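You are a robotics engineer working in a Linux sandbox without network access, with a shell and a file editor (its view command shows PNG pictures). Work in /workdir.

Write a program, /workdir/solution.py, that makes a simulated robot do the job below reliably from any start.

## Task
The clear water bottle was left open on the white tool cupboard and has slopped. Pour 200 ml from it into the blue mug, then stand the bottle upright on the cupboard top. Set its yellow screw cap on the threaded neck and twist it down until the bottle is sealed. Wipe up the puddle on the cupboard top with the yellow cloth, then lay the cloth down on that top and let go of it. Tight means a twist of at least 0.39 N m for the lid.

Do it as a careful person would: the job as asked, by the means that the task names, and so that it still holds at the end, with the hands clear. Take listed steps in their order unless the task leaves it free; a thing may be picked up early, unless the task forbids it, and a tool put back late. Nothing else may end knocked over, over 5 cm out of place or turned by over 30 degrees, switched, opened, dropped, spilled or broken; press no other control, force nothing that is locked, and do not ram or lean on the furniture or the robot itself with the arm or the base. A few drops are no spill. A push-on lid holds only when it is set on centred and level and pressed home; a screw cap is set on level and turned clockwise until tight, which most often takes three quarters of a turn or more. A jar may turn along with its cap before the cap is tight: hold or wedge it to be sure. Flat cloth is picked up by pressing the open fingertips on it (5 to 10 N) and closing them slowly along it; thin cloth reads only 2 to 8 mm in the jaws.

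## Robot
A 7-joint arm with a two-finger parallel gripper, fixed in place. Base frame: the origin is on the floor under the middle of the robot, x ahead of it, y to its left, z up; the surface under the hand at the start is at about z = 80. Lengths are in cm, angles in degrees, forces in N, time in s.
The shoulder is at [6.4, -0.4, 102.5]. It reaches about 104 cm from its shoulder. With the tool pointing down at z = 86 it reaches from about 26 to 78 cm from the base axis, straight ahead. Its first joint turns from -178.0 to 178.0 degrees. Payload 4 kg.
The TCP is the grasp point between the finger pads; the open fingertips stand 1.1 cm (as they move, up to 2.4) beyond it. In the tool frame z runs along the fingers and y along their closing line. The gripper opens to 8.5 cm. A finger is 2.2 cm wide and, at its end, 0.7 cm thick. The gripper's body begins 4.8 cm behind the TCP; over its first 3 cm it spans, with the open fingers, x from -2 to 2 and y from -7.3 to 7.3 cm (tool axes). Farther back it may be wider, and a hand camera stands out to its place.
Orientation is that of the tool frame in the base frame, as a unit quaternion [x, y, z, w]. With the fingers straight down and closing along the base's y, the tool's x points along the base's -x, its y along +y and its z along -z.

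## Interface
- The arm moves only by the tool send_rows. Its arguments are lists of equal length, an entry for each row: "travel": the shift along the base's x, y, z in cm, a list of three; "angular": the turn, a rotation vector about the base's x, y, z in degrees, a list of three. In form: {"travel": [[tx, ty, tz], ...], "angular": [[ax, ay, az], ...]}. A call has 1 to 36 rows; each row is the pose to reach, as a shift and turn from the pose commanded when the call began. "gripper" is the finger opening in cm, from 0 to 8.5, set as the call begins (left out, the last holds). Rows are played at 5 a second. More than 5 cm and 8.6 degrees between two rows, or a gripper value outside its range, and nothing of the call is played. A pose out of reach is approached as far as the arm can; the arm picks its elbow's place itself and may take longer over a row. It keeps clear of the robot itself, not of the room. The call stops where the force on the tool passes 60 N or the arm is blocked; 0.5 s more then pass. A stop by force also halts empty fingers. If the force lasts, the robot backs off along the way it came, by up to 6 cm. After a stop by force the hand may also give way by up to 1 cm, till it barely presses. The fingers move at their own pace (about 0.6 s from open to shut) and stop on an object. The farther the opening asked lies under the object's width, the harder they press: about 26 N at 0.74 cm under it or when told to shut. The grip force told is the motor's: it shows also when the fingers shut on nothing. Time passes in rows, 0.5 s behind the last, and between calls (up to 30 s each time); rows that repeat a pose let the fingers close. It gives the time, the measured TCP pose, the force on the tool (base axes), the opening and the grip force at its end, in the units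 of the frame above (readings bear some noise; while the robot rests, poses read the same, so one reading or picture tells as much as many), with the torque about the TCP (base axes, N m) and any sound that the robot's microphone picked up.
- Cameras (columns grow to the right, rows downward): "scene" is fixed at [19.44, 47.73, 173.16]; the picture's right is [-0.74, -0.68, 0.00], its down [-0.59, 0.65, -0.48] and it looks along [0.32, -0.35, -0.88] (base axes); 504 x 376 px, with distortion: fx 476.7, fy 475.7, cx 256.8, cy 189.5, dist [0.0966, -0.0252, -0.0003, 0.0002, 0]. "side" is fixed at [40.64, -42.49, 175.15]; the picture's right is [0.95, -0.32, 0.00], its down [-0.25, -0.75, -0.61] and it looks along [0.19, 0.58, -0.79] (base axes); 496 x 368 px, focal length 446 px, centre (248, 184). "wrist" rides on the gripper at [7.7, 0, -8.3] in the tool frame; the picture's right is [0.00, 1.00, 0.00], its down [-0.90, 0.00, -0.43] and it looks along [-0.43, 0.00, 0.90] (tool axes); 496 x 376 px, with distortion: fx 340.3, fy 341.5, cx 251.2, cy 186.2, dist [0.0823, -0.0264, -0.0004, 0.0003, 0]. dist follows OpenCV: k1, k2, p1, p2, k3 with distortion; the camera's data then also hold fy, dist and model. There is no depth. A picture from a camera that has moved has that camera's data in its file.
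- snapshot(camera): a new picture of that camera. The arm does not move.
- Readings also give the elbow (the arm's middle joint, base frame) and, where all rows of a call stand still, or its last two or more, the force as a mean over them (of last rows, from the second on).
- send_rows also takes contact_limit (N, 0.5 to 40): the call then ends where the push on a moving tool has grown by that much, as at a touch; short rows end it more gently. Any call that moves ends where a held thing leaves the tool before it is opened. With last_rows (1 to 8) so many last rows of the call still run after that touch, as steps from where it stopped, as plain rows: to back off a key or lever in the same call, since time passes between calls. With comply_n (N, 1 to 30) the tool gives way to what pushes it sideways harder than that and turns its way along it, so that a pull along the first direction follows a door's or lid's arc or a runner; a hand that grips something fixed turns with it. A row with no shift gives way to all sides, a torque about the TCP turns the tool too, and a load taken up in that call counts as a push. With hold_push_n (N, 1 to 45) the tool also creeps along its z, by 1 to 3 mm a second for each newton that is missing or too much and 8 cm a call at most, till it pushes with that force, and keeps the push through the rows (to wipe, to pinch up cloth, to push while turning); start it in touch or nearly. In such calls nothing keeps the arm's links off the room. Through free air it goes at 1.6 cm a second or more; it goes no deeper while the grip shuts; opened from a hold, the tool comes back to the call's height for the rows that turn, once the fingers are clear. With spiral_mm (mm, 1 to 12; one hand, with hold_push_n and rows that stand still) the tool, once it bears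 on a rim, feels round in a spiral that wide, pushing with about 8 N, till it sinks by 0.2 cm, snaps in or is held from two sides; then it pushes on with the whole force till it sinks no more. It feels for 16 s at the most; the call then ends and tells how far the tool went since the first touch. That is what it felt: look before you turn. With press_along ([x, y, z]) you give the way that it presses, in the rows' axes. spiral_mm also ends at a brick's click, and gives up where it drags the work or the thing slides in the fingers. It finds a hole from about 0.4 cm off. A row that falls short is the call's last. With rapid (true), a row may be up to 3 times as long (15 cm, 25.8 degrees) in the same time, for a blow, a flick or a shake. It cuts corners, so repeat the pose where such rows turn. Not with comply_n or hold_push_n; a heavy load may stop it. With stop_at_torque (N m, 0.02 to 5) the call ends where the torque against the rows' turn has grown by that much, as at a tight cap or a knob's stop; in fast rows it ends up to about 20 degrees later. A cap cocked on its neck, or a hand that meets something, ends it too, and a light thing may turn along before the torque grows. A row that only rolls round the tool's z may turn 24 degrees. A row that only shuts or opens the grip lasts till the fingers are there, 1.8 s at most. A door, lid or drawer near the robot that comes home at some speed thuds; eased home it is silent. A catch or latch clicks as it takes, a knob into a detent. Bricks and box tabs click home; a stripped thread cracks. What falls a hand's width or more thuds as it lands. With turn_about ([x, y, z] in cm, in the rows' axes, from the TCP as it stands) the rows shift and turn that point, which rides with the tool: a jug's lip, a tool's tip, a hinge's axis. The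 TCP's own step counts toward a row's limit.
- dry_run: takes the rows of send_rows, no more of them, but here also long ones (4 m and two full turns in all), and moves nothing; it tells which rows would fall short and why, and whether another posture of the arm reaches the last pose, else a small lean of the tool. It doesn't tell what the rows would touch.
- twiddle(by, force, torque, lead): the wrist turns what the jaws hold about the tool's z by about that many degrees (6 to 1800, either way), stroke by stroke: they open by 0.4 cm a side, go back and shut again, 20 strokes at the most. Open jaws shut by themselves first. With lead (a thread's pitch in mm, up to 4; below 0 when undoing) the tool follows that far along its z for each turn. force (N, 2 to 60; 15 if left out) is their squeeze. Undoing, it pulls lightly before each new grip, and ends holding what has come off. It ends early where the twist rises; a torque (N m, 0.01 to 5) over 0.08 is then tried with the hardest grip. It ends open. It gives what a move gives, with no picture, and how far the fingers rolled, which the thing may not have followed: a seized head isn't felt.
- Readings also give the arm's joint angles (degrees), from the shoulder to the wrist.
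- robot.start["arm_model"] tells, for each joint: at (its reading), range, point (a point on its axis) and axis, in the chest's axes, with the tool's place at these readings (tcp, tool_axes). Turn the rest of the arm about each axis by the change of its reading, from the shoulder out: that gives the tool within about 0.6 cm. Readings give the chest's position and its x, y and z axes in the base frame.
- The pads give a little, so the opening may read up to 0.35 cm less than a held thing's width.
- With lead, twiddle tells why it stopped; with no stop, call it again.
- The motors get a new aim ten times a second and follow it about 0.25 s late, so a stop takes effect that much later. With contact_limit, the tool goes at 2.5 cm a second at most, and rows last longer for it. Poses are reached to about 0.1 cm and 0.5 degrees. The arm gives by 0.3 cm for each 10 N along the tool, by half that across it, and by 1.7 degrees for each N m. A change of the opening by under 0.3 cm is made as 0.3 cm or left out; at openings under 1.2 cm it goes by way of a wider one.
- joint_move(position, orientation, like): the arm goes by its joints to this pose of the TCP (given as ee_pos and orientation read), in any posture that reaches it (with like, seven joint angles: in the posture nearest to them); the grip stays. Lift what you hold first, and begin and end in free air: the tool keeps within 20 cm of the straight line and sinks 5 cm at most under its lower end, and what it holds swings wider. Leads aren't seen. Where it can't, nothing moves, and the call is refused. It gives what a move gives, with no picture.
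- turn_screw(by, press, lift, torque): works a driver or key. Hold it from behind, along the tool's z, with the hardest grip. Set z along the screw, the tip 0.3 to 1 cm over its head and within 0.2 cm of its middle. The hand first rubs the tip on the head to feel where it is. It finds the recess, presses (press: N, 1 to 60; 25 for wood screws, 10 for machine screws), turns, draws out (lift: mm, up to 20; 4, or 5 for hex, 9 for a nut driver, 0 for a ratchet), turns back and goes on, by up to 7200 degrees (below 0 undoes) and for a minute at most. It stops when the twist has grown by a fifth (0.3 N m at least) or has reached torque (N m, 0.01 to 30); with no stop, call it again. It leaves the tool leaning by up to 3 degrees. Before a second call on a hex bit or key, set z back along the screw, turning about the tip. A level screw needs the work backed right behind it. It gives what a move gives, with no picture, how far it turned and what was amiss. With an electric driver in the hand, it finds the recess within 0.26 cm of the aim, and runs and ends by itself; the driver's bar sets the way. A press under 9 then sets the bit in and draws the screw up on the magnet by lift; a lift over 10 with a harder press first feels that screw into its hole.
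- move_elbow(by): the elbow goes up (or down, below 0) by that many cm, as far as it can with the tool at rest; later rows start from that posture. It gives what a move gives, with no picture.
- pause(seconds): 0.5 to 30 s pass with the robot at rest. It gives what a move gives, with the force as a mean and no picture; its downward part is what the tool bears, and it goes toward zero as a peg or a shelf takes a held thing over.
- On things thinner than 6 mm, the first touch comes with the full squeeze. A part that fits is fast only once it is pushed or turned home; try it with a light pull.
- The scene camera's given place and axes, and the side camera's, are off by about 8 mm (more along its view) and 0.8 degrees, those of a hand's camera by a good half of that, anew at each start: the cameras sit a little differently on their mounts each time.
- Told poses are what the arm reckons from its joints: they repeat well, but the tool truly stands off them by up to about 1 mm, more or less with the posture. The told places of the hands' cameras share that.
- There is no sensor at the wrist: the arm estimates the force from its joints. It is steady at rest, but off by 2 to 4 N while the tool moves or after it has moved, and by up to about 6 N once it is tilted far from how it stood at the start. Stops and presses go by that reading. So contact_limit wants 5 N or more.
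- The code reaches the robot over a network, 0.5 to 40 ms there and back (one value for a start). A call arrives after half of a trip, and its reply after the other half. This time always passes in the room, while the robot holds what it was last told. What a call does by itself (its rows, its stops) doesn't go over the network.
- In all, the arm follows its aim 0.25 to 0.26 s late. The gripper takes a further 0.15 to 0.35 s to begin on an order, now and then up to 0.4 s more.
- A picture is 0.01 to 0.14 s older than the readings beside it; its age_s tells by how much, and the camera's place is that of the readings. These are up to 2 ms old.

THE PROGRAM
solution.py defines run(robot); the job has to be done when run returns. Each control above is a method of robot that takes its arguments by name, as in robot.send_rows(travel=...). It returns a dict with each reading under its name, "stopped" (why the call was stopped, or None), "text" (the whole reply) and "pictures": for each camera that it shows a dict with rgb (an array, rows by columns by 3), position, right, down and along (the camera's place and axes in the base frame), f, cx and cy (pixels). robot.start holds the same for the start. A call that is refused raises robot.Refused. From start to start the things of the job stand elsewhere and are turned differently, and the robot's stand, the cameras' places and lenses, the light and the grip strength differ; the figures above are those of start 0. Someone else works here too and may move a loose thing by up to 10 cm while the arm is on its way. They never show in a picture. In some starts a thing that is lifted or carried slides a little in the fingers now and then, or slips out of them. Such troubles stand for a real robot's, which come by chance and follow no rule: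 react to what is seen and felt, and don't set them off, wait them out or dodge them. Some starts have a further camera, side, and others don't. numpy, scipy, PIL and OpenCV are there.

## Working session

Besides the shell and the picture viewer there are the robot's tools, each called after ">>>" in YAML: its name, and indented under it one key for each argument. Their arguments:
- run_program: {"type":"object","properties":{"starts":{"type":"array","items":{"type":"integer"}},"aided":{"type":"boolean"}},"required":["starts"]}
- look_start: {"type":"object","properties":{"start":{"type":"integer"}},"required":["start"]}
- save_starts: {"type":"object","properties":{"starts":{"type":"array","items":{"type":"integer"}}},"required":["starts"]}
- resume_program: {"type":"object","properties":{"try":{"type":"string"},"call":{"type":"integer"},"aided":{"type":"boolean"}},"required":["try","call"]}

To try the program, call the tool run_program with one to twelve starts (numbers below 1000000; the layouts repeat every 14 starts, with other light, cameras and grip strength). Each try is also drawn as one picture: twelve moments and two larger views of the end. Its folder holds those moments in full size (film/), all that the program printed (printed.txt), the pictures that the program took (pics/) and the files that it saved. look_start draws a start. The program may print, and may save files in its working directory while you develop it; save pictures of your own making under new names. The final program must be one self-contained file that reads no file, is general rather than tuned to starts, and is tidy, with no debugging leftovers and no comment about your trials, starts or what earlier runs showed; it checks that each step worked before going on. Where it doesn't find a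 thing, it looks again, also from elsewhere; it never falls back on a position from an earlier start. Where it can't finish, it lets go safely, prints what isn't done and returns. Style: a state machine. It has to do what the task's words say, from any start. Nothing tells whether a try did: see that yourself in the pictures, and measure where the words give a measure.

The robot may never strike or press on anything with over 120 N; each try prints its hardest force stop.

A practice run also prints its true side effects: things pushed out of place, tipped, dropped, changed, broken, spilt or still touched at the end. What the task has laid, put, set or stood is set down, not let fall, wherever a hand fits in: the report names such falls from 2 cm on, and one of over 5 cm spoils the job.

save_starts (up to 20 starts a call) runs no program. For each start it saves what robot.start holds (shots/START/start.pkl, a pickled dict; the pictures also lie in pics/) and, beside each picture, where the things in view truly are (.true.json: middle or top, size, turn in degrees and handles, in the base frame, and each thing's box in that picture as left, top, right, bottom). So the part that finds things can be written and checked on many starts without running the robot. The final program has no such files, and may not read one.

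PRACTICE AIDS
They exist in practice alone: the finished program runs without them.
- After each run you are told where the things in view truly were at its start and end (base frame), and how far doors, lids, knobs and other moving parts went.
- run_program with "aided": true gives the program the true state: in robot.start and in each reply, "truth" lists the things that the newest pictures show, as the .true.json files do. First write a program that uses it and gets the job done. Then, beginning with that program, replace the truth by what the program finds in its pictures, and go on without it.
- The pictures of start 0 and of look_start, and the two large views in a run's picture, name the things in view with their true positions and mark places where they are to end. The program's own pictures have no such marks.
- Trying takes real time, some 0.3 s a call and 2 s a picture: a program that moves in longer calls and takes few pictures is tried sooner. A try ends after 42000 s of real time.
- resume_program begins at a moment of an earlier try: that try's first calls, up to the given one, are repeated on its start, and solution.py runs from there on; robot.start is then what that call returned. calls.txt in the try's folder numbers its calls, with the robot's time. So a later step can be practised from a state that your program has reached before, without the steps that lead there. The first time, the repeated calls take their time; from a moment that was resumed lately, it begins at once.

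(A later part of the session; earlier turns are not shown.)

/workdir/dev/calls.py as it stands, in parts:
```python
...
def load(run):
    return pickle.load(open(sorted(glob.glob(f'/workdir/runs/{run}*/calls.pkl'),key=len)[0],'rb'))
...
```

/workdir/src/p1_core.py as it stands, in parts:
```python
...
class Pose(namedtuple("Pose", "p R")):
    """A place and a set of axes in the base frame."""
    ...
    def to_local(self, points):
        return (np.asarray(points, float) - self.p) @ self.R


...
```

```bash
cd /workdir && for s in 20 11 22 26 31; do echo == $s; cut -c1-200 runs/042_start$s/log.txt; done
```

```text
== 20
   ! 3 joint_move refused: it found no way there; nothing moved [-26.  -9.  -0. 120. -38.  40.  59.]
survey #1-12 t=25 cpu=3 | mug 0.53 bottle 0.18 tape 0.17 cap 0.16
take_bottle #13-25 t=46 cpu=1 | mug 0.53 tape 0.13 cap 0.15 inhand [0.22 0.04 0.18]
   flow poured 180 fill 356
pour #26-48 t=77 cpu=1 | mug 0.53 tape 0.13 cap 0.15 ML 180 left 176 inhand [0.16 0.04 0.12]
stand_bottle #49-64 t=96 cpu=1 | mug 0.42 tape 0.07 cap 0.13 bottle 0.14
check_mug #65-75 t=120 cpu=2 | mug 0.33 tape 0.14 cap 0.08 bottle 0.09 ML 214 left 176
take_cap #76-85 t=141 cpu=1 | mug 0.31 tape 0.16 bottle 0.08
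set_cap #86-91 t=150 cpu=0 | mug 0.30 tape 0.15 bottle 0.11 REL -19.0 lid z 103.2
set_cap #92-98 t=158 cpu=0 | mug 0.28 tape 0.15 bottle 0.10 REL -19.0 lid z 103.2
put_cap_back #99-106 t=172 cpu=0 | mug 0.28 tape 0.15 bottle 0.10 cap 0.12
take_cap #107-113 t=184 cpu=1 | mug 0.28 tape 0.14 bottle 0.11
set_cap #114-120 t=193 cpu=0 | mug 0.28 tape 0.14 bottle 0.11 REL -22.0 lid z 103.3
set_cap #121-127 t=202 cpu=0 | mug 0.27 tape 0.14 bottle 0.10 REL -22.0 lid z 103.3
put_cap_back #128-135 t=216 cpu=0 | mug 0.27 tape 0.14 bottle 0.10 cap 0.07
take_cap #136-142 t=226 cpu=0 | mug 0.26 tape 0.14 bottle 0.10
set_cap #143-148 t=235 cpu=0 | mug 0.26 tape 0.14 bottle 0.10 REL -23.0 lid z 103.3
set_cap #149-154 t=242 cpu=0 | mug 0.26 tape 0.15 bottle 0.11 REL -23.0 lid z 103.4
put_cap_back #155-162 t=256 cpu=0 | mug 0.26 tape 0.15 bottle 0.11 cap 0.05
take_cap #163-169 t=266 cpu=0 | mug 0.26 tape 0.14 bottle 0.11
set_cap #170-176 t=276 cpu=0 | mug 0.26 tape 0.14 bottle 0.10 REL -23.0 lid z 103.4
set_cap #177-182 t=284 cpu=0 | mug 0.25 tape 0.14 bottle 0.10 REL -23.0 lid z 103.3
put_cap_back #183-190 t=298 cpu=0 | mug 0.25 tape 0.14 bottle 0.10 cap 0.07
   ! 197 send_rows stopped in row 5: the held thing left the tool; the commanded pose is now the measured one None
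take_cap #191-197 t=307 cpu=0 | mug 0.25 tape 0.14 bottle 0.10
set_cap #198-199 t=309 cpu=0 | mug 0.25 tape 0.14 bottle 0.11 REL 49.9 lid z 80.6
put_cap_back #200-204 t=316 cpu=0 | mug 0.25 tape 0.14 bottle 0.11 cap 0.08
take_cap #205-211 t=327 cpu=0 | mug 0.25 tape 0.14 bottle 0.11
set_cap #212-218 t=336 cpu=0 | mug 0.25 tape 0.15 bottle 0.11 REL -72.0 lid z 103.4
put_cap_back #219-226 t=349 cpu=0 | mug 0.25 tape 0.15 bottle 0.11 cap 0.09
take_cap #227-233 t=361 cpu=0 | mug 0.25 tape 0.14 bottle 0.11
== 11
survey #1-11 t=22 cpu=3 | cap 0.18 bottle 0.19 mug 0.52
take_bottle #12-25 t=46 cpu=1 | cap 0.18 mug 0.53 inhand [ 0.13 -0.02  0.18]
   flow poured 182 fill 322
pour #26-55 t=81 cpu=2 | cap 0.18 mug 0.53 ML 182 left 140 inhand [ 0.11 -0.01  0.15]
stand_bottle #56-67 t=96 cpu=1 | cap 0.18 mug 0.53 bottle 0.19
check_mug #68-75 t=106 cpu=1 | cap 0.16 mug 0.47 bottle 0.15 ML 180 left 140
take_bottle #76-87 t=126 cpu=1 | cap 0.16 mug 0.47 inhand [0.05 0.01 0.15]
   flow poured 19 fill 129
pour #88-109 t=152 cpu=1 | cap 0.16 mug 0.47 ML 198 left 110 inhand [ 0.05 -0.03  0.14]
stand_bottle #110-121 t=166 cpu=1 | cap 0.16 mug 0.47 bottle 0.20
check_mug #122-127 t=176 cpu=1 | cap 0.15 mug 0.45 bottle 0.19 ML 196 left 110
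take_cap #128-135 t=189 cpu=0 | mug 0.45 bottle 0.20
set_cap #136-141 t=198 cpu=0 | mug 0.46 bottle 0.15 REL -36.0 lid z 103.4
set_cap #142-147 t=206 cpu=0 | mug 0.45 bottle 0.14 REL -35.0 lid z 103.4
put_cap_back #148-155 t=220 cpu=0 | mug 0.45 bottle 0.14 cap 0.09
take_cap #156-162 t=230 cpu=0 | mug 0.45 bottle 0.14
set_cap #163-168 t=239 cpu=0 | mug 0.45 bottle 0.13 REL -38.0 lid z 103.3
set_cap #169-173 t=246 cpu=0 | mug 0.45 bottle 0.05 REL -37.0 lid z 101.3
thread_cap #174-199 t=298 cpu=0 | mug 0.45 bottle 0.16 REL -153.0 lid z 101.0
tighten_cap #200-206 t=311 cpu=0 | mug 0.44 bottle 4.49 REL -153.0 lid z 101.0
   twist 0.42 squeeze 36
twist_in_corner #207-219 t=344 cpu=0 | mug 0.44 bottle 0.04 REL -137.0 lid z 101.0
check_puddle #220-222 t=353 cpu=0 | mug 0.44 bottle 0.04 tape 0.08
take_cloth #223-237 t=393 cpu=0 | mug 0.44 bottle 0.04 tape 0.08
wipe #238-254 t=435 cpu=0 | mug 0.44 bottle 0.04 tape 0.08
lay_cloth #255-258 t=444 cpu=0 | mug 0.44 bottle 0.04 tape 0.08
check_top #259-263 t=453 cpu=1 | mug 0.45 bottle 0.04 tape 0.08 REL -137.0 lid z 101.0
== 22
survey #1-10 t=17 cpu=3 | cap 0.22 mug 0.05 bottle 0.25 tape 0.28
take_bottle #11-20 t=32 cpu=1 | cap 0.21 mug 0.17 tape 0.21 inhand [ 0.09  0.07 -0.03]
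   flow poured 180 fill 336
pour #21-42 t=59 cpu=1 | cap 0.21 mug 0.17 tape 0.21 ML 180 left 156 inhand [ 0.09  0.08 -0.14]
stand_bottle #43-48 t=68 cpu=0 | cap 0.21 mug 0.17 tape 0.21 bottle 0.14
check_mug #49-54 t=74 cpu=1 | cap 0.20 mug 0.09 tape 0.16 bottle 0.11 ML 177 left 156
take_bottle #55-63 t=85 cpu=1 | cap 0.20 mug 0.09 tape 0.16 inhand [-1.3  -0.01  0.24]
release_bottle #64-69 t=94 cpu=0 | cap 0.20 mug 0.09 tape 0.16 bottle 1.51
take_bottle #70-78 t=104 cpu=0 | cap 0.20 mug 0.09 tape 0.17 inhand [-0.05  0.06 -1.54]
   flow poured 20 fill 153
pour #79-95 t=124 cpu=1 | cap 0.20 mug 0.09 tape 0.17 ML 197 left 133 inhand [-0.09 -0.02 -1.59]
stand_bottle #96-101 t=133 cpu=0 | cap 0.20 mug 0.09 tape 0.17 bottle 1.07
check_mug #102-105 t=138 cpu=1 | cap 0.20 mug 0.09 tape 0.16 bottle 1.04 ML 200 left 133
take_cap #106-113 t=152 cpu=0 | mug 0.07 tape 0.16 bottle 1.03
set_cap #114-118 t=162 cpu=0 | mug 0.04 tape 0.19 bottle 0.70 REL 168.0 lid z 101.4
thread_cap #119-147 t=217 cpu=0 | mug 0.04 tape 0.19 bottle 0.27 REL 49.0 lid z 101.0
tighten_cap #148-154 t=231 cpu=0 | mug 0.05 tape 0.19 bottle 4.65 REL 50.0 lid z 101.1
   twist 0.43 squeeze 37
twist_in_corner #155-168 t=267 cpu=0 | mug 0.05 tape 0.19 bottle 0.11 REL 64.0 lid z 101.0
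check_puddle #169-171 t=276 cpu=0 | mug 0.05 tape 0.20 bottle 0.11
take_cloth #172-186 t=311 cpu=0 | mug 0.05 tape 0.20 bottle 0.11
wipe #187-203 t=353 cpu=0 | mug 0.05 tape 0.20 bottle 0.11
lay_cloth #204-207 t=361 cpu=0 | mug 0.05 tape 0.20 bottle 0.11
check_top #208-212 t=370 cpu=1 | mug 0.05 tape 0.20 bottle 0.11 REL 64.0 lid z 101.0
== 26
survey #1-8 t=16 cpu=3 | mug 0.18 bottle 0.30 tape 0.35 cap 0.13
take_bottle #9-17 t=32 cpu=0 | mug 0.16 tape 0.30 cap 0.12 inhand [ 0.07 -0.03  0.05]
   flow poured 180 fill 395
pour #18-34 t=54 cpu=1 | mug 0.16 tape 0.30 cap 0.12 ML 180 left 215 inhand [ 0.07 -0.09  0.07]
stand_bottle #35-40 t=63 cpu=0 | mug 0.16 tape 0.30 cap 0.12 bottle 0.14
check_mug #41-47 t=73 cpu=1 | mug 0.10 tape 0.23 cap 0.11 bottle 0.07 ML 174 left 215
take_bottle #48-58 t=93 cpu=1 | mug 0.09 tape 0.21 cap 0.10 inhand [ 0.01 -0.03  0.11]
   flow poured 23 fill 213
pour #59-75 t=115 cpu=1 | mug 0.09 tape 0.21 cap 0.10 ML 197 left 189 inhand [-0.09 -0.11  0.04]
stand_bottle #76-83 t=126 cpu=0 | mug 0.09 tape 0.21 cap 0.10 bottle 0.07
check_mug #84-88 t=135 cpu=1 | mug 0.08 tape 0.20 cap 0.09 bottle 0.06 ML 210 left 189
take_cap #89-96 t=156 cpu=0 | mug 0.08 tape 0.18 bottle 0.07
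set_cap #97-102 t=166 cpu=0 | mug 0.08 tape 0.19 bottle 0.03 REL -99.0 lid z 101.3
thread_cap #103-132 t=222 cpu=0 | mug 0.08 tape 0.19 bottle 0.17 REL 146.0 lid z 101.0
tighten_cap #133-139 t=236 cpu=0 | mug 0.09 tape 0.21 bottle 4.07 REL 146.0 lid z 101.1
   twist 0.48 squeeze 36
twist_in_corner #140-163 t=289 cpu=0 | mug 0.09 tape 0.21 bottle 0.04 REL 169.0 lid z 101.0
check_puddle #164-166 t=296 cpu=0 | mug 0.09 tape 0.20 bottle 0.04
take_cloth #167-181 t=332 cpu=0 | mug 0.09 tape 0.20 bottle 0.04
wipe #182-198 t=375 cpu=0 | mug 0.09 tape 0.20 bottle 0.04
lay_cloth #199-202 t=385 cpu=0 | mug 0.09 tape 0.20 bottle 0.04
check_top #203-207 t=394 cpu=1 | mug 0.10 tape 0.20 bottle 0.04 REL 169.0 lid z 101.0
== 31
survey #1-11 t=24 cpu=3 | cap 0.04 mug 0.32 bottle 0.22 tape 0.17
take_bottle #12-22 t=44 cpu=1 | cap 0.04 mug 0.28 tape 0.06 inhand [ 0.06  0.04 -0.1 ]
   flow poured 181 fill 331
pour #23-47 t=74 cpu=1 | cap 0.04 mug 0.28 tape 0.06 ML 181 left 151 inhand [ 0.11 -0.   -0.1 ]
stand_bottle #48-55 t=84 cpu=1 | cap 0.04 mug 0.28 tape 0.06 bottle 0.13
check_mug #56-61 t=89 cpu=1 | cap 0.06 mug 0.37 tape 0.04 bottle 0.02 ML 173 left 151
take_bottle #62-70 t=100 cpu=1 | cap 0.07 mug 0.37 tape 0.05 inhand [0.09 0.01 0.  ]
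   flow poured 25 fill 134
pour #71-92 t=126 cpu=1 | cap 0.07 mug 0.37 tape 0.05 ML 197 left 110 inhand [ 0.05 -0.03  0.06]
stand_bottle #93-100 t=137 cpu=0 | cap 0.07 mug 0.37 tape 0.05 bottle 0.01
check_mug #101-104 t=141 cpu=1 | cap 0.07 mug 0.39 tape 0.05 bottle 0.03 ML 199 left 110
take_cap #105-112 t=156 cpu=0 | mug 0.37 tape 0.07 bottle 0.06
set_cap #113-118 t=166 cpu=0 | mug 0.38 tape 0.06 bottle 0.14 REL 171.0 lid z 101.3
thread_cap #119-147 t=221 cpu=0 | mug 0.38 tape 0.06 bottle 0.05 REL 56.0 lid z 101.0
tighten_cap #148-154 t=235 cpu=1 | mug 0.39 tape 0.05 bottle 4.32 REL 56.0 lid z 101.0
   twist 0.79 squeeze 43
twist_in_corner #155-178 t=289 cpu=0 | mug 0.39 tape 0.05 bottle 0.09 REL 81.0 lid z 101.0
   ! 179 joint_move refused: it found no way there; nothing moved [-26. -11.  -0. 118. -35.  43.  56.]
check_puddle #179-182 t=307 cpu=0 | mug 0.39 tape 0.05 bottle 0.09
take_cloth #183-197 t=343 cpu=0 | mug 0.39 tape 0.05 bottle 0.09
wipe #198-214 t=384 cpu=0 | mug 0.39 tape 0.05 bottle 0.09
lay_cloth #215-218 t=393 cpu=0 | mug 0.39 tape 0.05 bottle 0.09
check_top #219-223 t=401 cpu=1 | mug 0.39 tape 0.05 bottle 0.09 REL 81.0 lid z 101.0
```

```bash
cd /workdir && cat dev/calls.py; cat > dev/t_setcap.py <<'EOF'
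import sys,pickle,glob; sys.path[:0]=['/workdir/src','/workdir/dev']
from p5_job import *
np.set_printoptions(precision=2,suppress=True,linewidth=220)
for run in sys.argv[1:]:
    d=pickle.load(open('/workdir/runs/%s/calls.pkl'%run,'rb'))
    print('==',run)
    k=0
    for c in d['calls']:
        if c['state']=='set_cap' and 'ee_pos' in c and 'lid' in c['truth']:
            l,b=c['truth']['lid'],c['truth']['water bottle']
            R=Rotation.from_quat(c['orientation']).as_matrix()
            a=c['args']
            kind='press' if 'hold_push_n' in a else 'touch' if 'contact_limit' in a else 'move'
            p=Pose(np.array(c['ee_pos']),R)
            print(c['n'],kind,np.array(c['ee_pos']),'lid',np.array(l['centre']),'bot',np.array(b['centre']),'off',np.array(l['centre'])[:2]-b['centre'][:2],'inhand',p.to_local(l['centre']),'F',np.array(c['force']),'w',c['grip_width'], 'lean %.0f'%np.degrees(np.arccos(-R[2,2])))
            k+=1
            if k>=int(18): break
EOF
python3 dev/t_setcap.py 042_start20 042_start11 042_start9 042_start26 042_start31
```

```text
"""calls.py run from to : prints the calls"""
import sys,pickle,glob,numpy as np
from scipy.spatial.transform import Rotation as Ro
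np.set_printoptions(precision=2,suppress=True,linewidth=220)
def load(run):
    return pickle.load(open(sorted(glob.glob(f'/workdir/runs/{run}*/calls.pkl'),key=len)[0],'rb'))
if __name__=='__main__':
  d=load(sys.argv[1]); a,b=int(sys.argv[2]),int(sys.argv[3])
  for c in d['calls'][a-1:b]:
    k=c['args']; o={x:(round(v,1) if isinstance(v,float) else v) for x,v in k.items() if x not in('travel','angular','position','orientation','like','press_along')}
    s='%d %s %s r%d %s'%(c['n'],c['state'][:8],c['call'][:5],len(k.get('travel',[])),' '.join('%s=%s'%(x[:4],v) for x,v in o.items()))
    if 'ee_pos' in c and c['call']!='snapshot':
        s+=' t%.1f p%s F%s T%s w%.2f g%.0f'%(c['time'],np.array(c['ee_pos']),np.array(c.get('mean force',c['force'])),np.array(c['wrist_torque']),c['grip_width'],c['grasp_force'])
        if c['stopped']: s+=' STOP '+c['stopped'][:30]
    print(s)
== 042_start20
86 move [ 56.26  18.46 107.32] lid [ 56.8  19.  105.2] bot [59.5 22.4 90.6] off [-2.7 -3.4] inhand [-0.    0.06  2.25] F [ 0.7 -1.  -0.9] w 3.13 lean 20
88 move [ 59.08  21.75 104.7 ] lid [ 59.6  22.4 102.6] bot [59.5 22.4 90.6] off [0.1 0. ] inhand [ 0.05 -0.03  2.26] F [-0.6 -1.4  0.8] w 3.13 lean 20
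89 touch [ 59.17  21.76 104.06] lid [ 59.7  22.4 102. ] bot [59.5 22.4 90.6] off [0.2 0. ] inhand [ 0.07 -0.01  2.22] F [ 0.2 -1.1  0. ] w 3.13 lean 20
90 press [ 59.17  21.77 104.06] lid [ 59.7  22.4 102. ] bot [59.5 22.4 90.7] off [0.2 0. ] inhand [ 0.04 -0.01  2.22] F [ 0.1 -1.6  8.7] w 3.13 lean 21
91 move [ 59.11  21.76 105.36] lid [ 59.6  22.3 103.2] bot [59.5 22.4 90.6] off [ 0.1 -0.1] inhand [-0.05  0.02  2.28] F [ 0.2 -0.3 -0.7] w 3.13 lean 20
92 move [ 56.1   18.45 107.35] lid [ 56.6  19.  105.2] bot [59.5 22.4 90.6] off [-2.9 -3.4] inhand [-0.04  0.03  2.27] F [0.3 0.5 0. ] w 3.13 lean 20
94 move [ 59.13  21.73 104.71] lid [ 59.7  22.3 102.6] bot [59.5 22.4 90.6] off [ 0.2 -0.1] inhand [0.02 0.06 2.26] F [ 0.7 -1.2 -0.2] w 3.13 lean 20
95 move [ 59.05  21.77 104.65] lid [ 59.6  22.3 102.5] bot [59.5 22.4 90.6] off [ 0.1 -0.1] inhand [-0.02  0.09  2.28] F [ 1.  -0.7  0.1] w 3.13 lean 20
96 touch [ 59.09  21.76 104.05] lid [ 59.6  22.4 101.9] bot [59.5 22.4 90.6] off [0.1 0. ] inhand [ 0.03 -0.01  2.3 ] F [ 0.7 -0.2  0.5] w 3.13 lean 20
97 press [ 59.15  21.81 104.06] lid [ 59.6  22.4 101.9] bot [59.5 22.4 90.7] off [0.1 0. ] inhand [-0.05 -0.02  2.28] F [-0.4 -0.5  7.6] w 3.13 lean 20
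98 move [ 59.07  21.76 105.34] lid [ 59.6  22.3 103.2] bot [59.5 22.4 90.6] off [ 0.1 -0.1] inhand [-0.    0.07  2.27] F [ 0.2 -0.7 -1. ] w 3.13 lean 19
114 move [ 56.16  18.45 107.32] lid [ 56.7  19.  105.2] bot [59.5 22.4 90.6] off [-2.8 -3.4] inhand [0.   0.07 2.25] F [-0.4 -1.1  0.5] w 3.13 lean 20
116 move [ 59.11  21.76 104.73] lid [ 59.6  22.3 102.6] bot [59.5 22.4 90.6] off [ 0.1 -0.1] inhand [-0.05  0.02  2.25] F [-0.4 -0.9  0.6] w 3.13 lean 20
117 move [ 59.05  21.72 104.62] lid [ 59.6  22.3 102.5] bot [59.5 22.4 90.6] off [ 0.1 -0.1] inhand [0.02 0.04 2.27] F [ 0.4 -1.5  0.3] w 3.13 lean 20
118 touch [ 59.08  21.75 104.07] lid [ 59.6  22.3 102. ] bot [59.5 22.4 90.7] off [ 0.1 -0.1] inhand [0.01 0.04 2.2 ] F [ 0.  -1.5  1.1] w 3.13 lean 20
119 press [ 59.08  21.74 104.07] lid [ 59.6  22.3 102. ] bot [59.5 22.4 90.7] off [ 0.1 -0.1] inhand [0.   0.03 2.21] F [-0.5 -2.1  8.2] w 3.13 lean 20
120 move [ 59.05  21.72 105.45] lid [ 59.6  22.3 103.3] bot [59.5 22.4 90.6] off [ 0.1 -0.1] inhand [0.03 0.04 2.29] F [-0.2 -0.5 -0.6] w 3.13 lean 20
121 move [ 56.19  18.44 107.35] lid [ 56.7  19.  105.2] bot [59.5 22.4 90.6] off [-2.8 -3.4] inhand [-0.03  0.03  2.28] F [ 0.2 -0.8 -0.5] w 3.13 lean 20
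== 042_start11
136 move [ 49.04  25.2  107.26] lid [ 49.5  25.6 105.1] bot [52.9 28.7 90.6] off [-3.4 -3.1] inhand [-0.17 -0.02  2.24] F [ 0.4 -1.4 -1.1] w 3.12 lean 20
138 move [ 52.46  28.16 104.72] lid [ 52.9  28.6 102.6] bot [52.9 28.7 90.6] off [ 0.  -0.1] inhand [-0.15 -0.06  2.2 ] F [ 0.2 -1.1 -1.6] w 3.12 lean 20
139 touch [ 52.49  28.16 104.11] lid [ 52.9  28.6 101.9] bot [52.9 28.7 90.6] off [ 0.  -0.1] inhand [-0.21 -0.07  2.28] F [ 1.3 -1.3  0.3] w 3.12 lean 20
140 press [ 52.5   28.24 104.08] lid [ 53.   28.7 101.9] bot [52.9 28.7 90.7] off [0.1 0. ] inhand [-0.14 -0.02  2.28] F [ 0.5 -1.5  6.7] w 3.12 lean 21
141 move [ 52.54  28.15 105.5 ] lid [ 53.   28.6 103.4] bot [52.9 28.7 90.6] off [ 0.1 -0.1] inhand [-0.13 -0.05  2.19] F [ 0.   0.5 -0.8] w 3.12 lean 20
142 move [ 49.01  25.28 107.35] lid [ 49.5  25.7 105.2] bot [52.9 28.7 90.6] off [-3.4 -3. ] inhand [-0.12  0.    2.24] F [ 1.1 -0.4 -0.6] w 3.12 lean 20
144 move [ 52.45  28.17 104.73] lid [ 52.9  28.6 102.6] bot [52.9 28.7 90.6] off [ 0.  -0.1] inhand [-0.15 -0.04  2.21] F [ 0.6  0.8 -1.2] w 3.12 lean 20
145 touch [ 52.51  28.25 104.08] lid [ 53.   28.6 102. ] bot [52.9 28.7 90.6] off [ 0.1 -0.1] inhand [-0.15  0.04  2.16] F [-0.9  0.9 -0.1] w 3.12 lean 20
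146 press [ 52.5   28.22 104.08] lid [ 53.   28.6 102. ] bot [52.9 28.7 90.6] off [ 0.1 -0.1] inhand [-0.14  0.03  2.17] F [-1.1 -0.3  7.7] w 3.12 lean 20
147 move [ 52.47  28.17 105.49] lid [ 52.9  28.6 103.4] bot [52.9 28.7 90.6] off [ 0.  -0.1] inhand [-0.15 -0.06  2.17] F [-0.1  0.4 -1.4] w 3.12 lean 20
163 move [ 49.15  25.35 107.29] lid [ 49.6  25.7 105.1] bot [52.9 28.7 90.6] off [-3.3 -3. ] inhand [-0.22  0.02  2.25] F [ 0.6 -1.4 -0.7] w 3.15 lean 20
165 move [ 52.44  28.19 104.75] lid [ 52.8  28.5 102.6] bot [52.9 28.7 90.6] off [-0.1 -0.2] inhand [-0.29 -0.01  2.18] F [-1.8 -0.7 -0.6] w 3.15 lean 20
166 touch [ 52.46  28.23 104.11] lid [ 52.9  28.6 102. ] bot [52.9 28.7 90.7] off [ 0.  -0.1] inhand [-0.18 -0.    2.18] F [ 0.3 -0.2  0.1] w 3.15 lean 20
167 press [ 52.43  28.21 103.96] lid [ 52.9  28.6 101.8] bot [52.9 28.7 90.7] off [ 0.  -0.1] inhand [-0.19 -0.    2.24] F [-1.6  0.3  6. ] w 3.15 lean 21
168 move [ 52.4   28.21 105.47] lid [ 52.8  28.6 103.3] bot [52.9 28.7 90.6] off [-0.1 -0.1] inhand [-0.22 -0.04  2.23] F [-0.4 -0.8 -2.5] w 3.15 lean 20
169 move [ 49.06  25.29 107.34] lid [ 49.5  25.7 105.2] bot [52.9 28.7 90.6] off [-3.4 -3. ] inhand [-0.17 -0.03  2.22] F [ 0.1  0.2 -1.1] w 3.15 lean 20
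171 move [ 52.47  28.15 104.71] lid [ 52.9  28.5 102.6] bot [52.9 28.7 90.6] off [ 0.  -0.2] inhand [-0.2   0.    2.17] F [ 0.3 -0.7 -1.3] w 3.15 lean 20
172 touch [ 52.48  28.22 104.11] lid [ 52.9  28.6 102. ] bot [52.9 28.6 90.7] off [0. 0.] inhand [-0.19 -0.02  2.18] F [-0.8  0.  -1.7] w 3.15 lean 20
== 042_start9
150 move [ 58.15  20.84 107.31] lid [ 58.5  21.1 105.1] bot [61.5 23.5 90.8] off [-3.  -2.4] inhand [-0.36  0.03  2.22] F [ 0.4  1.5 -0.8] w 3.12 lean 20
152 move [ 61.43  23.41 104.74] lid [ 61.8  23.8 102.6] bot [61.5 23.5 90.8] off [0.3 0.3] inhand [-0.24 -0.06  2.19] F [-0.2  0.5 -0.4] w 3.12 lean 20
153 move [ 61.45  23.58 104.69] lid [ 61.8  23.9 102.5] bot [61.5 23.5 90.8] off [0.3 0.4] inhand [-0.28 -0.03  2.22] F [-0.4  1.4 -0.2] w 3.12 lean 19
154 touch [ 61.5   23.66 104.14] lid [ 61.9  24.  102. ] bot [61.5 23.6 90.8] off [0.4 0.4] inhand [-0.23 -0.01  2.19] F [-0.8  1.9  0. ] w 3.12 lean 20
155 press [ 61.57  23.66 104.04] lid [ 62.   24.  101.9] bot [61.6 23.5 90.8] off [0.4 0.5] inhand [-0.22 -0.    2.2 ] F [-0.5  2.5  7.6] w 3.12 lean 20
156 move [ 61.35  23.64 105.39] lid [ 61.7  23.9 103.2] bot [61.5 23.5 90.8] off [0.2 0.4] inhand [-0.32  0.01  2.21] F [ 0.6  0.5 -1. ] w 3.12 lean 19
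157 move [ 58.06  20.62 107.34] lid [ 58.5  20.9 105.2] bot [61.5 23.5 90.8] off [-3.  -2.6] inhand [-0.26  0.07  2.19] F [ 2.   2.  -1.6] w 3.12 lean 20
159 move [ 61.51  23.43 104.74] lid [ 61.9  23.8 102.6] bot [61.5 23.5 90.8] off [0.4 0.3] inhand [-0.23 -0.03  2.19] F [ 1.1  1.5 -0.9] w 3.12 lean 20
160 move [ 61.47  23.52 104.74] lid [ 61.8  23.8 102.6] bot [61.5 23.5 90.8] off [0.3 0.3] inhand [-0.31  0.01  2.16] F [ 0.8  1.8 -1.5] w 3.12 lean 20
161 touch [ 61.48  23.5  104.12] lid [ 61.9  23.8 102. ] bot [61.6 23.5 90.8] off [0.3 0.3] inhand [-0.24  0.04  2.17] F [0.6 1.5 1.3] w 3.12 lean 20
162 press [ 61.56  23.55 104.08] lid [ 62.   23.9 101.9] bot [61.6 23.5 90.8] off [0.4 0.4] inhand [-0.24  0.    2.24] F [1.1 3.6 8.4] w 3.12 lean 21
163 move [ 61.43  23.52 105.47] lid [ 61.8  23.8 103.3] bot [61.6 23.5 90.8] off [0.2 0.3] inhand [-0.29  0.02  2.2 ] F [ 1.5  2.  -1.4] w 3.12 lean 20
179 move [ 58.1   20.59 107.31] lid [ 58.5  20.9 105.4] bot [61.6 23.5 90.8] off [-3.1 -2.6] inhand [-0.18  0.02  1.97] F [ 0.   1.5 -1. ] w 3.12 lean 20
181 move [ 61.4   23.39 104.74] lid [ 61.8  23.7 102.8] bot [61.6 23.5 90.8] off [0.2 0.2] inhand [-0.19  0.02  2.  ] F [1.4 1.6 1.2] w 3.12 lean 20
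182 move [ 61.56  23.4  104.6 ] lid [ 61.9  23.7 102.7] bot [61.6 23.5 90.8] off [0.3 0.2] inhand [-0.21 -0.01  1.94] F [0.5 2.5 0.4] w 3.12 lean 20
183 touch [ 61.62  23.46 103.95] lid [ 62.   23.8 102. ] bot [61.6 23.5 90.8] off [0.4 0.3] inhand [-0.18 -0.01  2.01] F [1.8 2.4 0.5] w 3.12 lean 20
184 press [ 61.56  23.5  103.87] lid [ 62.   23.8 101.9] bot [61.6 23.5 90.8] off [0.4 0.3] inhand [-0.19  0.06  2.03] F [-0.2  2.1  7.7] w 3.12 lean 21
185 move [ 61.52  23.4  105.2 ] lid [ 61.9  23.7 103.3] bot [61.5 23.5 90.8] off [0.4 0.2] inhand [-0.19  0.02  1.95] F [ 0.  -0.5 -1.2] w 3.12 lean 20
== 042_start26
97 move [ 61.08  28.18 107.34] lid [ 61.3  28.9 105.2] bot [62.8 33.  90.6] off [-1.5 -4.1] inhand [-0.04 -0.04  2.27] F [-0.3  0.8 -2.9] w 3.12 lean 20
99 move [ 62.44  32.24 104.65] lid [ 62.6  32.9 102.5] bot [62.8 33.  90.6] off [-0.2 -0.1] inhand [-0.09 -0.08  2.25] F [-0.3  2.6 -2. ] w 3.12 lean 20
100 move [ 62.52  32.33 104.74] lid [ 62.7  33.  102.6] bot [62.8 33.  90.6] off [-0.1  0. ] inhand [-0.07 -0.06  2.25] F [ 0.5  1.2 -1.9] w 3.12 lean 20
101 touch [ 62.54  32.25 103.49] lid [ 62.7  32.9 101.3] bot [62.7 32.9 90.7] off [0. 0.] inhand [-0.12 -0.08  2.29] F [ 0.4  0.9 -1. ] w 3.12 lean 20
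102 press [ 62.55  32.22 103.49] lid [ 62.7  32.9 101.3] bot [62.7 32.9 90.7] off [0. 0.] inhand [-0.11 -0.1   2.29] F [-0.5  0.   7.6] w 3.12 lean 20
== 042_start31
113 move [ 52.51  28.94 107.33] lid [ 52.9  29.4 105.2] bot [55.8 32.9 90.6] off [-2.9 -3.5] inhand [-0.15  0.    2.21] F [ 1.9 -1.4 -2.2] w 3.11 lean 20
115 move [ 55.34  32.54 104.68] lid [ 55.7  33.1 102.6] bot [55.8 32.9 90.6] off [-0.1  0.2] inhand [-0.09 -0.08  2.18] F [ 3.5 -1.4 -1.6] w 3.11 lean 20
116 move [ 55.41  32.5  104.69] lid [ 55.8  33.  102.6] bot [55.8 32.9 90.6] off [0.  0.1] inhand [-0.12 -0.02  2.18] F [ 3.6 -1.1 -1.7] w 3.11 lean 20
117 touch [ 55.41  32.4  103.43] lid [ 55.9  32.9 101.3] bot [55.8 32.7 90.7] off [0.1 0.2] inhand [-0.09  0.05  2.24] F [ 2.3  0.3 -2.2] w 3.11 lean 20
118 press [ 55.45  32.49 103.4 ] lid [ 55.9  33.  101.3] bot [55.8 32.8 90.7] off [0.1 0.2] inhand [-0.09  0.01  2.21] F [ 1.4 -1.6  8.6] w 3.11 lean 20
```

```bash
cd /workdir && cat dev/pics.py dev/hybrid.py dev/replay.py; python3 - <<'EOF'
import sys; sys.path[:0]=['/workdir/src','/workdir/dev']
from calls import *
d=load('042_start9')
print(d['calls'][120]['truth']['water bottle'])
for c in d['calls'][104:135]:
    b=c['truth']['water bottle']
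    print(c['n'],c['state'],c['call'],np.array(c.get('ee_pos',c.get('ee',[0])[0])),b['centre'],b.get('size'),b.get('yaw'),c.get('grip_width'))
EOF
```

```text
"""pics.py run name scale cols n n n : montage of the snapshots at these calls"""
import sys,cv2,numpy as np
from calls import load
d=load(sys.argv[1]); sc=float(sys.argv[3]); cols=int(sys.argv[4]); ims=[]
for n in map(int,sys.argv[5:]):
    c=d['calls'][n-1]; im=np.ascontiguousarray(np.asarray(c['pic']['rgb'])[...,::-1]); im=cv2.resize(im,(int(496*sc),int(376*sc)),interpolation=cv2.INTER_CUBIC)
    cv2.putText(im,str(n),(4,16),0,0.55,(0,0,255),2); ims.append(im)
while len(ims)%cols: ims.append(ims[0]*0)
cv2.imwrite('/workdir/view/%s.png'%sys.argv[2],np.vstack([np.hstack(ims[i:i+cols]) for i in range(0,len(ims),cols)]))
"""replays the first calls of a run, then goes on with the live robot (for resume_program)"""
from replay import *
class Hybrid:
    def __init__(s,run,n,live):
        s.rep=Replay(run,n); s.live=live; s.start=s.rep.start; s.Refused=live.Refused; s.rep.Refused=live.Refused; s.n=n
    def __getattr__(s,name):
        return getattr(s.rep if s.rep.i<s.n else s.live,name)
"""replays the recorded replies of a run to the present program"""
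import sys,pickle; sys.path[:0]=['/workdir/src','/workdir/dev']
from harness import *
class End(Exception): pass
class Replay:
    class Refused(Exception): pass
    def __init__(s,run,upto=9999):
        d=pickle.load(open(f'/workdir/runs/{run}/calls.pkl','rb')); s.start=d['start']; s.calls=d['calls'][:upto]; s.i=0
    def __getattr__(s,name):
        def f(**k):
            if s.i>=len(s.calls) or s.calls[s.i]['call']!=name: raise End(name,k)
            c=dict(s.calls[s.i]); s.i+=1
            if 'refused' in c: raise s.Refused(c['refused'])
            if name=='snapshot': c['pictures']={k['camera']:c['pic']}
            c['truth']=list(c['truth'].values())
            return c
        return f
def replay(run,upto=9999):
    spy,job=make(Replay(run,upto))
    try: job.run(); return job,None
    except End as e: return job,e.args
{'name': 'water bottle', 'centre': [58.3, 24.6, 90.9], 'size': [6.4, 6.4, 21.3], 'yaw': -115.0, 'tilt': 10, 'foot_top_z': [79.7, 102.1]}
105 pour pause [45.15 33.19 92.4 ] [45.0, 33.2, 92.4] [6.4, 6.4, 21.3] -89.0 5.64
106 pour send_rows [45.19 33.02 91.31] [45.0, 33.1, 91.2] [6.4, 6.4, 21.3] -96.0 5.64
107 pour send_rows [44.07 33.04 92.25] [44.1, 33.1, 92.1] [6.4, 6.4, 21.3] -100.0 5.64
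108 pour snapshot [44.07 33.04 92.25] [44.1, 33.1, 92.1] [6.4, 6.4, 21.3] -100.0 None
109 stand_bottle send_rows [48.05 26.22 92.22] [48.0, 26.3, 92.0] [6.4, 6.4, 21.3] -100.0 5.64
110 stand_bottle snapshot [48.05 26.22 92.22] [48.0, 26.3, 92.0] [6.4, 6.4, 21.3] -100.0 None
111 stand_bottle send_rows [51.38 20.37 92.32] [51.4, 20.5, 92.1] [6.4, 6.4, 21.3] -100.0 5.64
112 stand_bottle snapshot [51.38 20.37 92.32] [51.4, 20.5, 92.1] [6.4, 6.4, 21.3] -100.0 None
113 stand_bottle send_rows [56.78 22.4  92.24] [56.8, 22.4, 91.4] [6.4, 6.4, 21.3] -116.0 5.64
114 stand_bottle snapshot [56.78 22.4  92.24] [56.8, 22.4, 91.4] [6.4, 6.4, 21.3] -116.0 None
115 release_bottle send_rows [56.77 22.4  91.88] [56.8, 22.4, 91.0] [6.4, 6.4, 21.3] -116.0 5.64
116 release_bottle send_rows [56.75 22.39 91.84] [58.3, 24.6, 90.9] [6.4, 6.4, 21.3] -115.0 8.52
117 release_bottle send_rows [ 55.01  13.47 102.83] [58.3, 24.6, 90.9] [6.4, 6.4, 21.3] -115.0 8.52
118 release_bottle snapshot [ 55.01  13.47 102.83] [58.3, 24.6, 90.9] [6.4, 6.4, 21.3] -115.0 None
119 take_bottle joint_move [ 56.49  17.79 101.48] [58.3, 24.6, 90.9] [6.4, 6.4, 21.3] -115.0 8.52
120 take_bottle snapshot [ 56.49  17.79 101.48] [58.3, 24.6, 90.9] [6.4, 6.4, 21.3] -115.0 None
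121 take_bottle send_rows [57.82 20.96 90.55] [58.3, 24.6, 90.9] [6.4, 6.4, 21.3] -115.0 8.52
122 take_bottle send_rows [59.7  26.08 90.49] [58.3, 24.9, 90.9] [6.4, 6.4, 21.3] -115.0 8.52
123 take_bottle send_rows [59.75 25.96 90.48] [59.2, 24.5, 90.9] [6.4, 6.4, 21.3] -119.0 5.83
124 take_bottle send_rows [59.79 26.13 92.31] [59.3, 24.7, 92.7] [6.4, 6.4, 21.3] -119.0 5.83
125 take_bottle snapshot [59.79 26.13 92.31] [59.3, 24.7, 92.7] [6.4, 6.4, 21.3] -119.0 None
126 take_bottle send_rows [57.73 20.89 92.27] [57.2, 19.4, 92.5] [6.4, 6.4, 21.3] -122.0 5.69
127 take_bottle snapshot [57.73 20.89 92.27] [57.2, 19.4, 92.5] [6.4, 6.4, 21.3] -122.0 None
128 stand_bottle send_rows [62.62 25.83 92.28] [61.8, 24.4, 92.5] [6.4, 6.4, 21.3] -131.0 5.69
129 stand_bottle snapshot [62.62 25.83 92.28] [61.8, 24.4, 92.5] [6.4, 6.4, 21.3] -131.0 None
130 stand_bottle send_rows [62.66 25.78 90.62] [61.8, 24.4, 90.9] [6.4, 6.4, 21.3] -131.0 5.69
131 stand_bottle send_rows [62.65 25.77 90.63] [61.8, 24.4, 90.9] [6.4, 6.4, 21.3] -131.0 8.52
132 stand_bottle send_rows [ 58.05  17.99 101.63] [61.5, 23.5, 90.8] [6.4, 6.4, 21.3] -131.0 8.52
133 stand_bottle snapshot [ 58.05  17.99 101.63] [61.5, 23.5, 90.8] [6.4, 6.4, 21.3] -131.0 None
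134 check_mug joint_move [52.55 23.11 95.49] [61.5, 23.5, 90.8] [6.4, 6.4, 21.3] -131.0 8.52
135 check_mug snapshot [52.55 23.11 95.49] [61.5, 23.5, 90.8] [6.4, 6.4, 21.3] -131.0 None
```

```bash
cd /workdir && python3 dev/pics.py 042_start9 a 0.8 3 114 118 120 129 133 151; python3 - <<'EOF'
import sys; sys.path[:0]=['/workdir/src','/workdir/dev']
from calls import *
for run,a,b in (('042_start9',108,156),('042_start22',56,120)):
  d=load(run); last=None
  for c in d['calls'][a:b]:
    t=c['truth']['water bottle']; cl=c['truth']['microfibre cloth']
    s=(t['centre'],t.get('tilt'),t.get('foot_top_z'),cl['centre'],cl['size'],cl.get('foot_top_z'))
    if s!=last: print(c['n'],c['state'],c['call'],*s)
    last=s
EOF
```

```text
Traceback (most recent call last):
  File "<stdin>", line 7, in <module>
KeyError: 'size'
```

View /workdir/view/a.png

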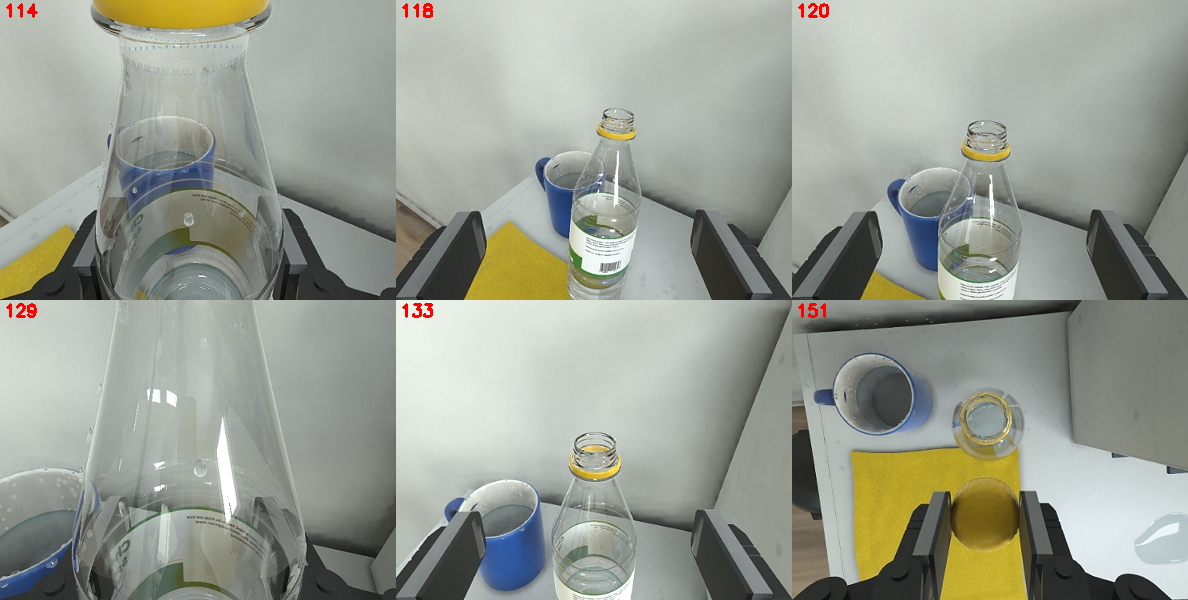

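```bash
cd /workdir && python3 - <<'EOF'
import sys; sys.path[:0]=['/workdir/src','/workdir/dev']
from calls import *
for run,a,b in (('042_start9',108,156),('042_start22',56,120)):
  d=load(run); last=None; print(d['calls'][a]['truth']['microfibre cloth'], d['calls'][b]['truth']['lid'])
  for c in d['calls'][a:b]:
    t=c['truth']['water bottle']; cl=c['truth']['microfibre cloth']
    s=(t['centre'],t.get('tilt'),t.get('foot_top_z'),c['truth']['lid'].get('tilt'))
    if s!=last: print(c['n'],c['state'],c['call'],*s)
    last=s
EOF
```

```text
{'name': 'microfibre cloth', 'centre': [46.0, 19.4, 80.3], 'corners': [[46.0, 3.7, 80.3], [62.4, 19.2, 80.5], [46.9, 35.4, 80.3], [30.5, 19.9, 80.4]], 'top_z': 80.5, 'own_corners': [[62.4, 19.2, 80.5], [46.9, 35.4, 80.3], [30.5, 19.9, 80.4], [46.0, 3.7, 80.3]], 'lies_open': 1.0} {'name': 'lid', 'centre': [58.5, 20.9, 105.2], 'size': [3.2, 3.2, 1.3], 'yaw': -143.0, 'tilt': 4, 'foot_top_z': [104.4, 105.9]}
109 stand_bottle send_rows [48.0, 26.3, 92.0] 4 [81.1, 103.0] 0
111 stand_bottle send_rows [51.4, 20.5, 92.1] 4 [81.2, 103.0] 0
113 stand_bottle send_rows [56.8, 22.4, 91.4] 5 [80.4, 102.4] 0
115 release_bottle send_rows [56.8, 22.4, 91.0] 5 [80.1, 102.0] 0
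116 release_bottle send_rows [58.3, 24.6, 90.9] 10 [79.7, 102.1] 0
122 take_bottle send_rows [58.3, 24.9, 90.9] 11 [79.7, 102.1] 0
123 take_bottle send_rows [59.2, 24.5, 90.9] 11 [79.7, 102.0] 0
124 take_bottle send_rows [59.3, 24.7, 92.7] 10 [81.6, 103.8] 0
126 take_bottle send_rows [57.2, 19.4, 92.5] 8 [81.4, 103.6] 0
128 stand_bottle send_rows [61.8, 24.4, 92.5] 9 [81.4, 103.6] 0
130 stand_bottle send_rows [61.8, 24.4, 90.9] 9 [79.8, 102.0] 0
131 stand_bottle send_rows [61.8, 24.4, 90.9] 8 [79.8, 102.0] 0
132 stand_bottle send_rows [61.5, 23.5, 90.8] 4 [79.9, 101.6] 0
150 set_cap send_rows [61.5, 23.5, 90.8] 4 [79.9, 101.6] 3
153 set_cap send_rows [61.5, 23.5, 90.8] 4 [79.9, 101.6] 2
154 set_cap send_rows [61.5, 23.6, 90.8] 4 [79.9, 101.6] 3
155 set_cap send_rows [61.6, 23.5, 90.8] 4 [79.9, 101.6] 4
156 set_cap send_rows [61.5, 23.5, 90.8] 4 [79.9, 101.6] 3
{'name': 'microfibre cloth', 'centre': [38.8, 41.3, 80.3], 'corners': [[49.9, 30.1, 80.3], [50.6, 52.7, 80.5], [28.2, 53.2, 80.3], [27.5, 30.6, 80.4]], 'top_z': 80.5, 'own_corners': [[50.6, 52.7, 80.5], [28.2, 53.2, 80.3], [27.5, 30.6, 80.4], [49.9, 30.1, 80.3]], 'lies_open': 1.0} {'name': 'lid', 'centre': [45.1, 55.8, 101.3], 'size': [3.2, 3.2, 1.3], 'yaw': 170.0, 'tilt': 4, 'foot_top_z': [100.6, 102.1]}
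57 take_bottle send_rows [45.1, 56.5, 90.6] 0 [80.0, 101.3] 0
59 take_bottle send_rows [45.2, 56.6, 90.7] 0 [80.0, 101.3] 0
60 take_bottle send_rows [45.2, 56.5, 92.2] 1 [81.5, 102.9] 0
62 take_bottle send_rows [43.6, 51.2, 91.1] 9 [80.0, 102.3] 0
64 release_bottle send_rows [43.7, 51.3, 91.1] 9 [79.9, 102.2] 0
65 release_bottle send_rows [43.7, 51.3, 91.0] 8 [79.9, 102.1] 0
66 release_bottle send_rows [43.7, 51.3, 91.0] 8 [80.0, 102.1] 0
67 release_bottle send_rows [44.2, 53.9, 90.8] 7 [79.9, 101.8] 0
74 take_bottle send_rows [44.2, 54.0, 90.8] 7 [79.8, 101.8] 0
75 take_bottle send_rows [44.1, 53.9, 92.6] 7 [81.6, 103.6] 0
77 take_bottle send_rows [43.5, 48.4, 92.6] 5 [81.6, 103.5] 0
79 pour send_rows [42.1, 55.6, 92.3] 5 [81.4, 103.3] 0
81 pour send_rows [41.2, 56.0, 91.8] 83 [86.8, 96.9] 0
84 pour snapshot [41.2, 56.0, 91.9] 83 [86.8, 96.9] 0
85 pour send_rows [41.2, 56.0, 92.3] 90 [88.4, 96.1] 0
90 pour send_rows [41.2, 56.0, 92.5] 92 [88.5, 96.6] 0
91 pour pause [41.2, 56.0, 92.5] 92 [88.4, 96.5] 0
92 pour pause [41.2, 56.0, 92.5] 92 [88.5, 96.6] 0
93 pour send_rows [41.1, 56.1, 91.2] 62 [82.7, 99.7] 0
94 pour send_rows [42.2, 55.6, 92.6] 5 [81.7, 103.5] 0
96 stand_bottle send_rows [44.8, 54.9, 92.4] 5 [81.4, 103.3] 0
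98 stand_bottle send_rows [44.7, 55.0, 90.8] 5 [79.9, 101.7] 0
118 set_cap send_rows [45.0, 55.1, 90.8] 4 [79.9, 101.6] 4
120 thread_cap send_rows [45.0, 55.1, 90.8] 4 [79.9, 101.7] 4
```

```bash
cd /workdir && cat > dev/t_tilt2.py <<'EOF'
import sys,glob,os; sys.path[:0]=['/workdir/src','/workdir/dev']
from calls import *
runs=sorted(glob.glob('/workdir/runs/0[34]*_start*/calls.pkl'))
for r in runs:
    d=pickle.load(open(r,'rb')); out=[]; prev=None
    cs=[c for c in d['calls'] if 'truth' in c and 'water bottle' in c['truth'] and 'state' in c]
    for i,c in enumerate(cs):
        nxt=cs[i+1] if i+1<len(cs) else None
        st=c['state']
        if nxt is None or nxt['state']!=st:
            b=c['truth']['water bottle'].get('tilt'); l=c['truth'].get('lid',{}).get('tilt')
            if st in('take_bottle','pour','release_bottle','stand_bottle'): out.append('%s:%s'%(st[:2],b))
            if st in('take_cap','set_cap','thread_cap'): out.append('%s:L%s'%(st[:2]+'c',l))
    print(r.split('/')[-2],' '.join(out[:22]))
EOF
python3 dev/t_tilt2.py
```

```text
030_start0 ta:0 po:0 st:0 tac:L0 sec:L0 tac:L0 sec:L1 tac:L0 sec:L0 tac:L1 sec:L1 tac:L1 sec:L0 tac:L0 sec:L0 tac:L0 sec:L1 tac:L0 sec:L0
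031_start0 ta:0 po:0 st:0
031_start1 ta:0 po:0 st:0
031_start2 ta:0 po:1 st:0
032_start0 ta:1 po:0 st:0 tac:L0 sec:L0 thc:L0
033_start0 ta:1 po:0 st:0 tac:L0 sec:L0 thc:L0
034_start0 ta:0 po:0 st:0
034_start1 ta:0 po:0 st:0
034_start2 ta:0 po:0 st:0
035_start3 ta:2 po:8 st:4
035_start4 ta:0 po:0 st:0
035_start5 ta:0 po:0 st:0
037_start20 
037_start21 
037_start22 
037_start23 
037_start24 
037_start25 
037_start26 
037_start27 
037_start29 
037_start3 
037_start30 
037_start31 
038_start0 ta:0 st:0 tac:L0 sec:L0 thc:L0
038_start3 ta:0 re:0 ta:1 re:0 ta:1 re:3 ta:4 st:0 tac:L0 sec:L1 thc:L0
039_start0 ta:0 po:0 st:0 tac:L0 sec:L0 thc:L0
039_start2 ta:0 po:0 st:0 tac:L0 sec:L0 thc:L0
039_start3 ta:0 po:0 st:0 tac:L0 sec:L1 thc:L0
039_start6 ta:0 po:0 st:0 tac:L0 sec:L0 thc:L0
042_start11 ta:0 po:1 st:0 ta:0 po:0 st:0 tac:L0 sec:L0 tac:L0 sec:L0 thc:L0
042_start20 ta:0 po:1 st:0 tac:L0 sec:L1 tac:L1 sec:L0 tac:L0 sec:L0 tac:L0 sec:L1 tac:L0 sec:L0 tac:L0 sec:L1 tac:L0
042_start22 ta:1 po:0 st:0 ta:9 re:7 ta:5 po:5 st:5 tac:L0 sec:L4 thc:L0
042_start26 ta:0 po:0 st:0 ta:0 po:0 st:0 tac:L0 sec:L0 thc:L0
042_start31 ta:0 po:0 st:0 ta:0 po:0 st:0 tac:L1 sec:L1 thc:L0
042_start9 ta:0 po:0 st:0 ta:4 po:4 st:5 re:10 ta:8 st:4 tac:L0 sec:L3 tac:L0 sec:L2 tac:L1 sec:L0 tac:L0 sec:L0 tac:L0 sec:L3 tac:L0
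```

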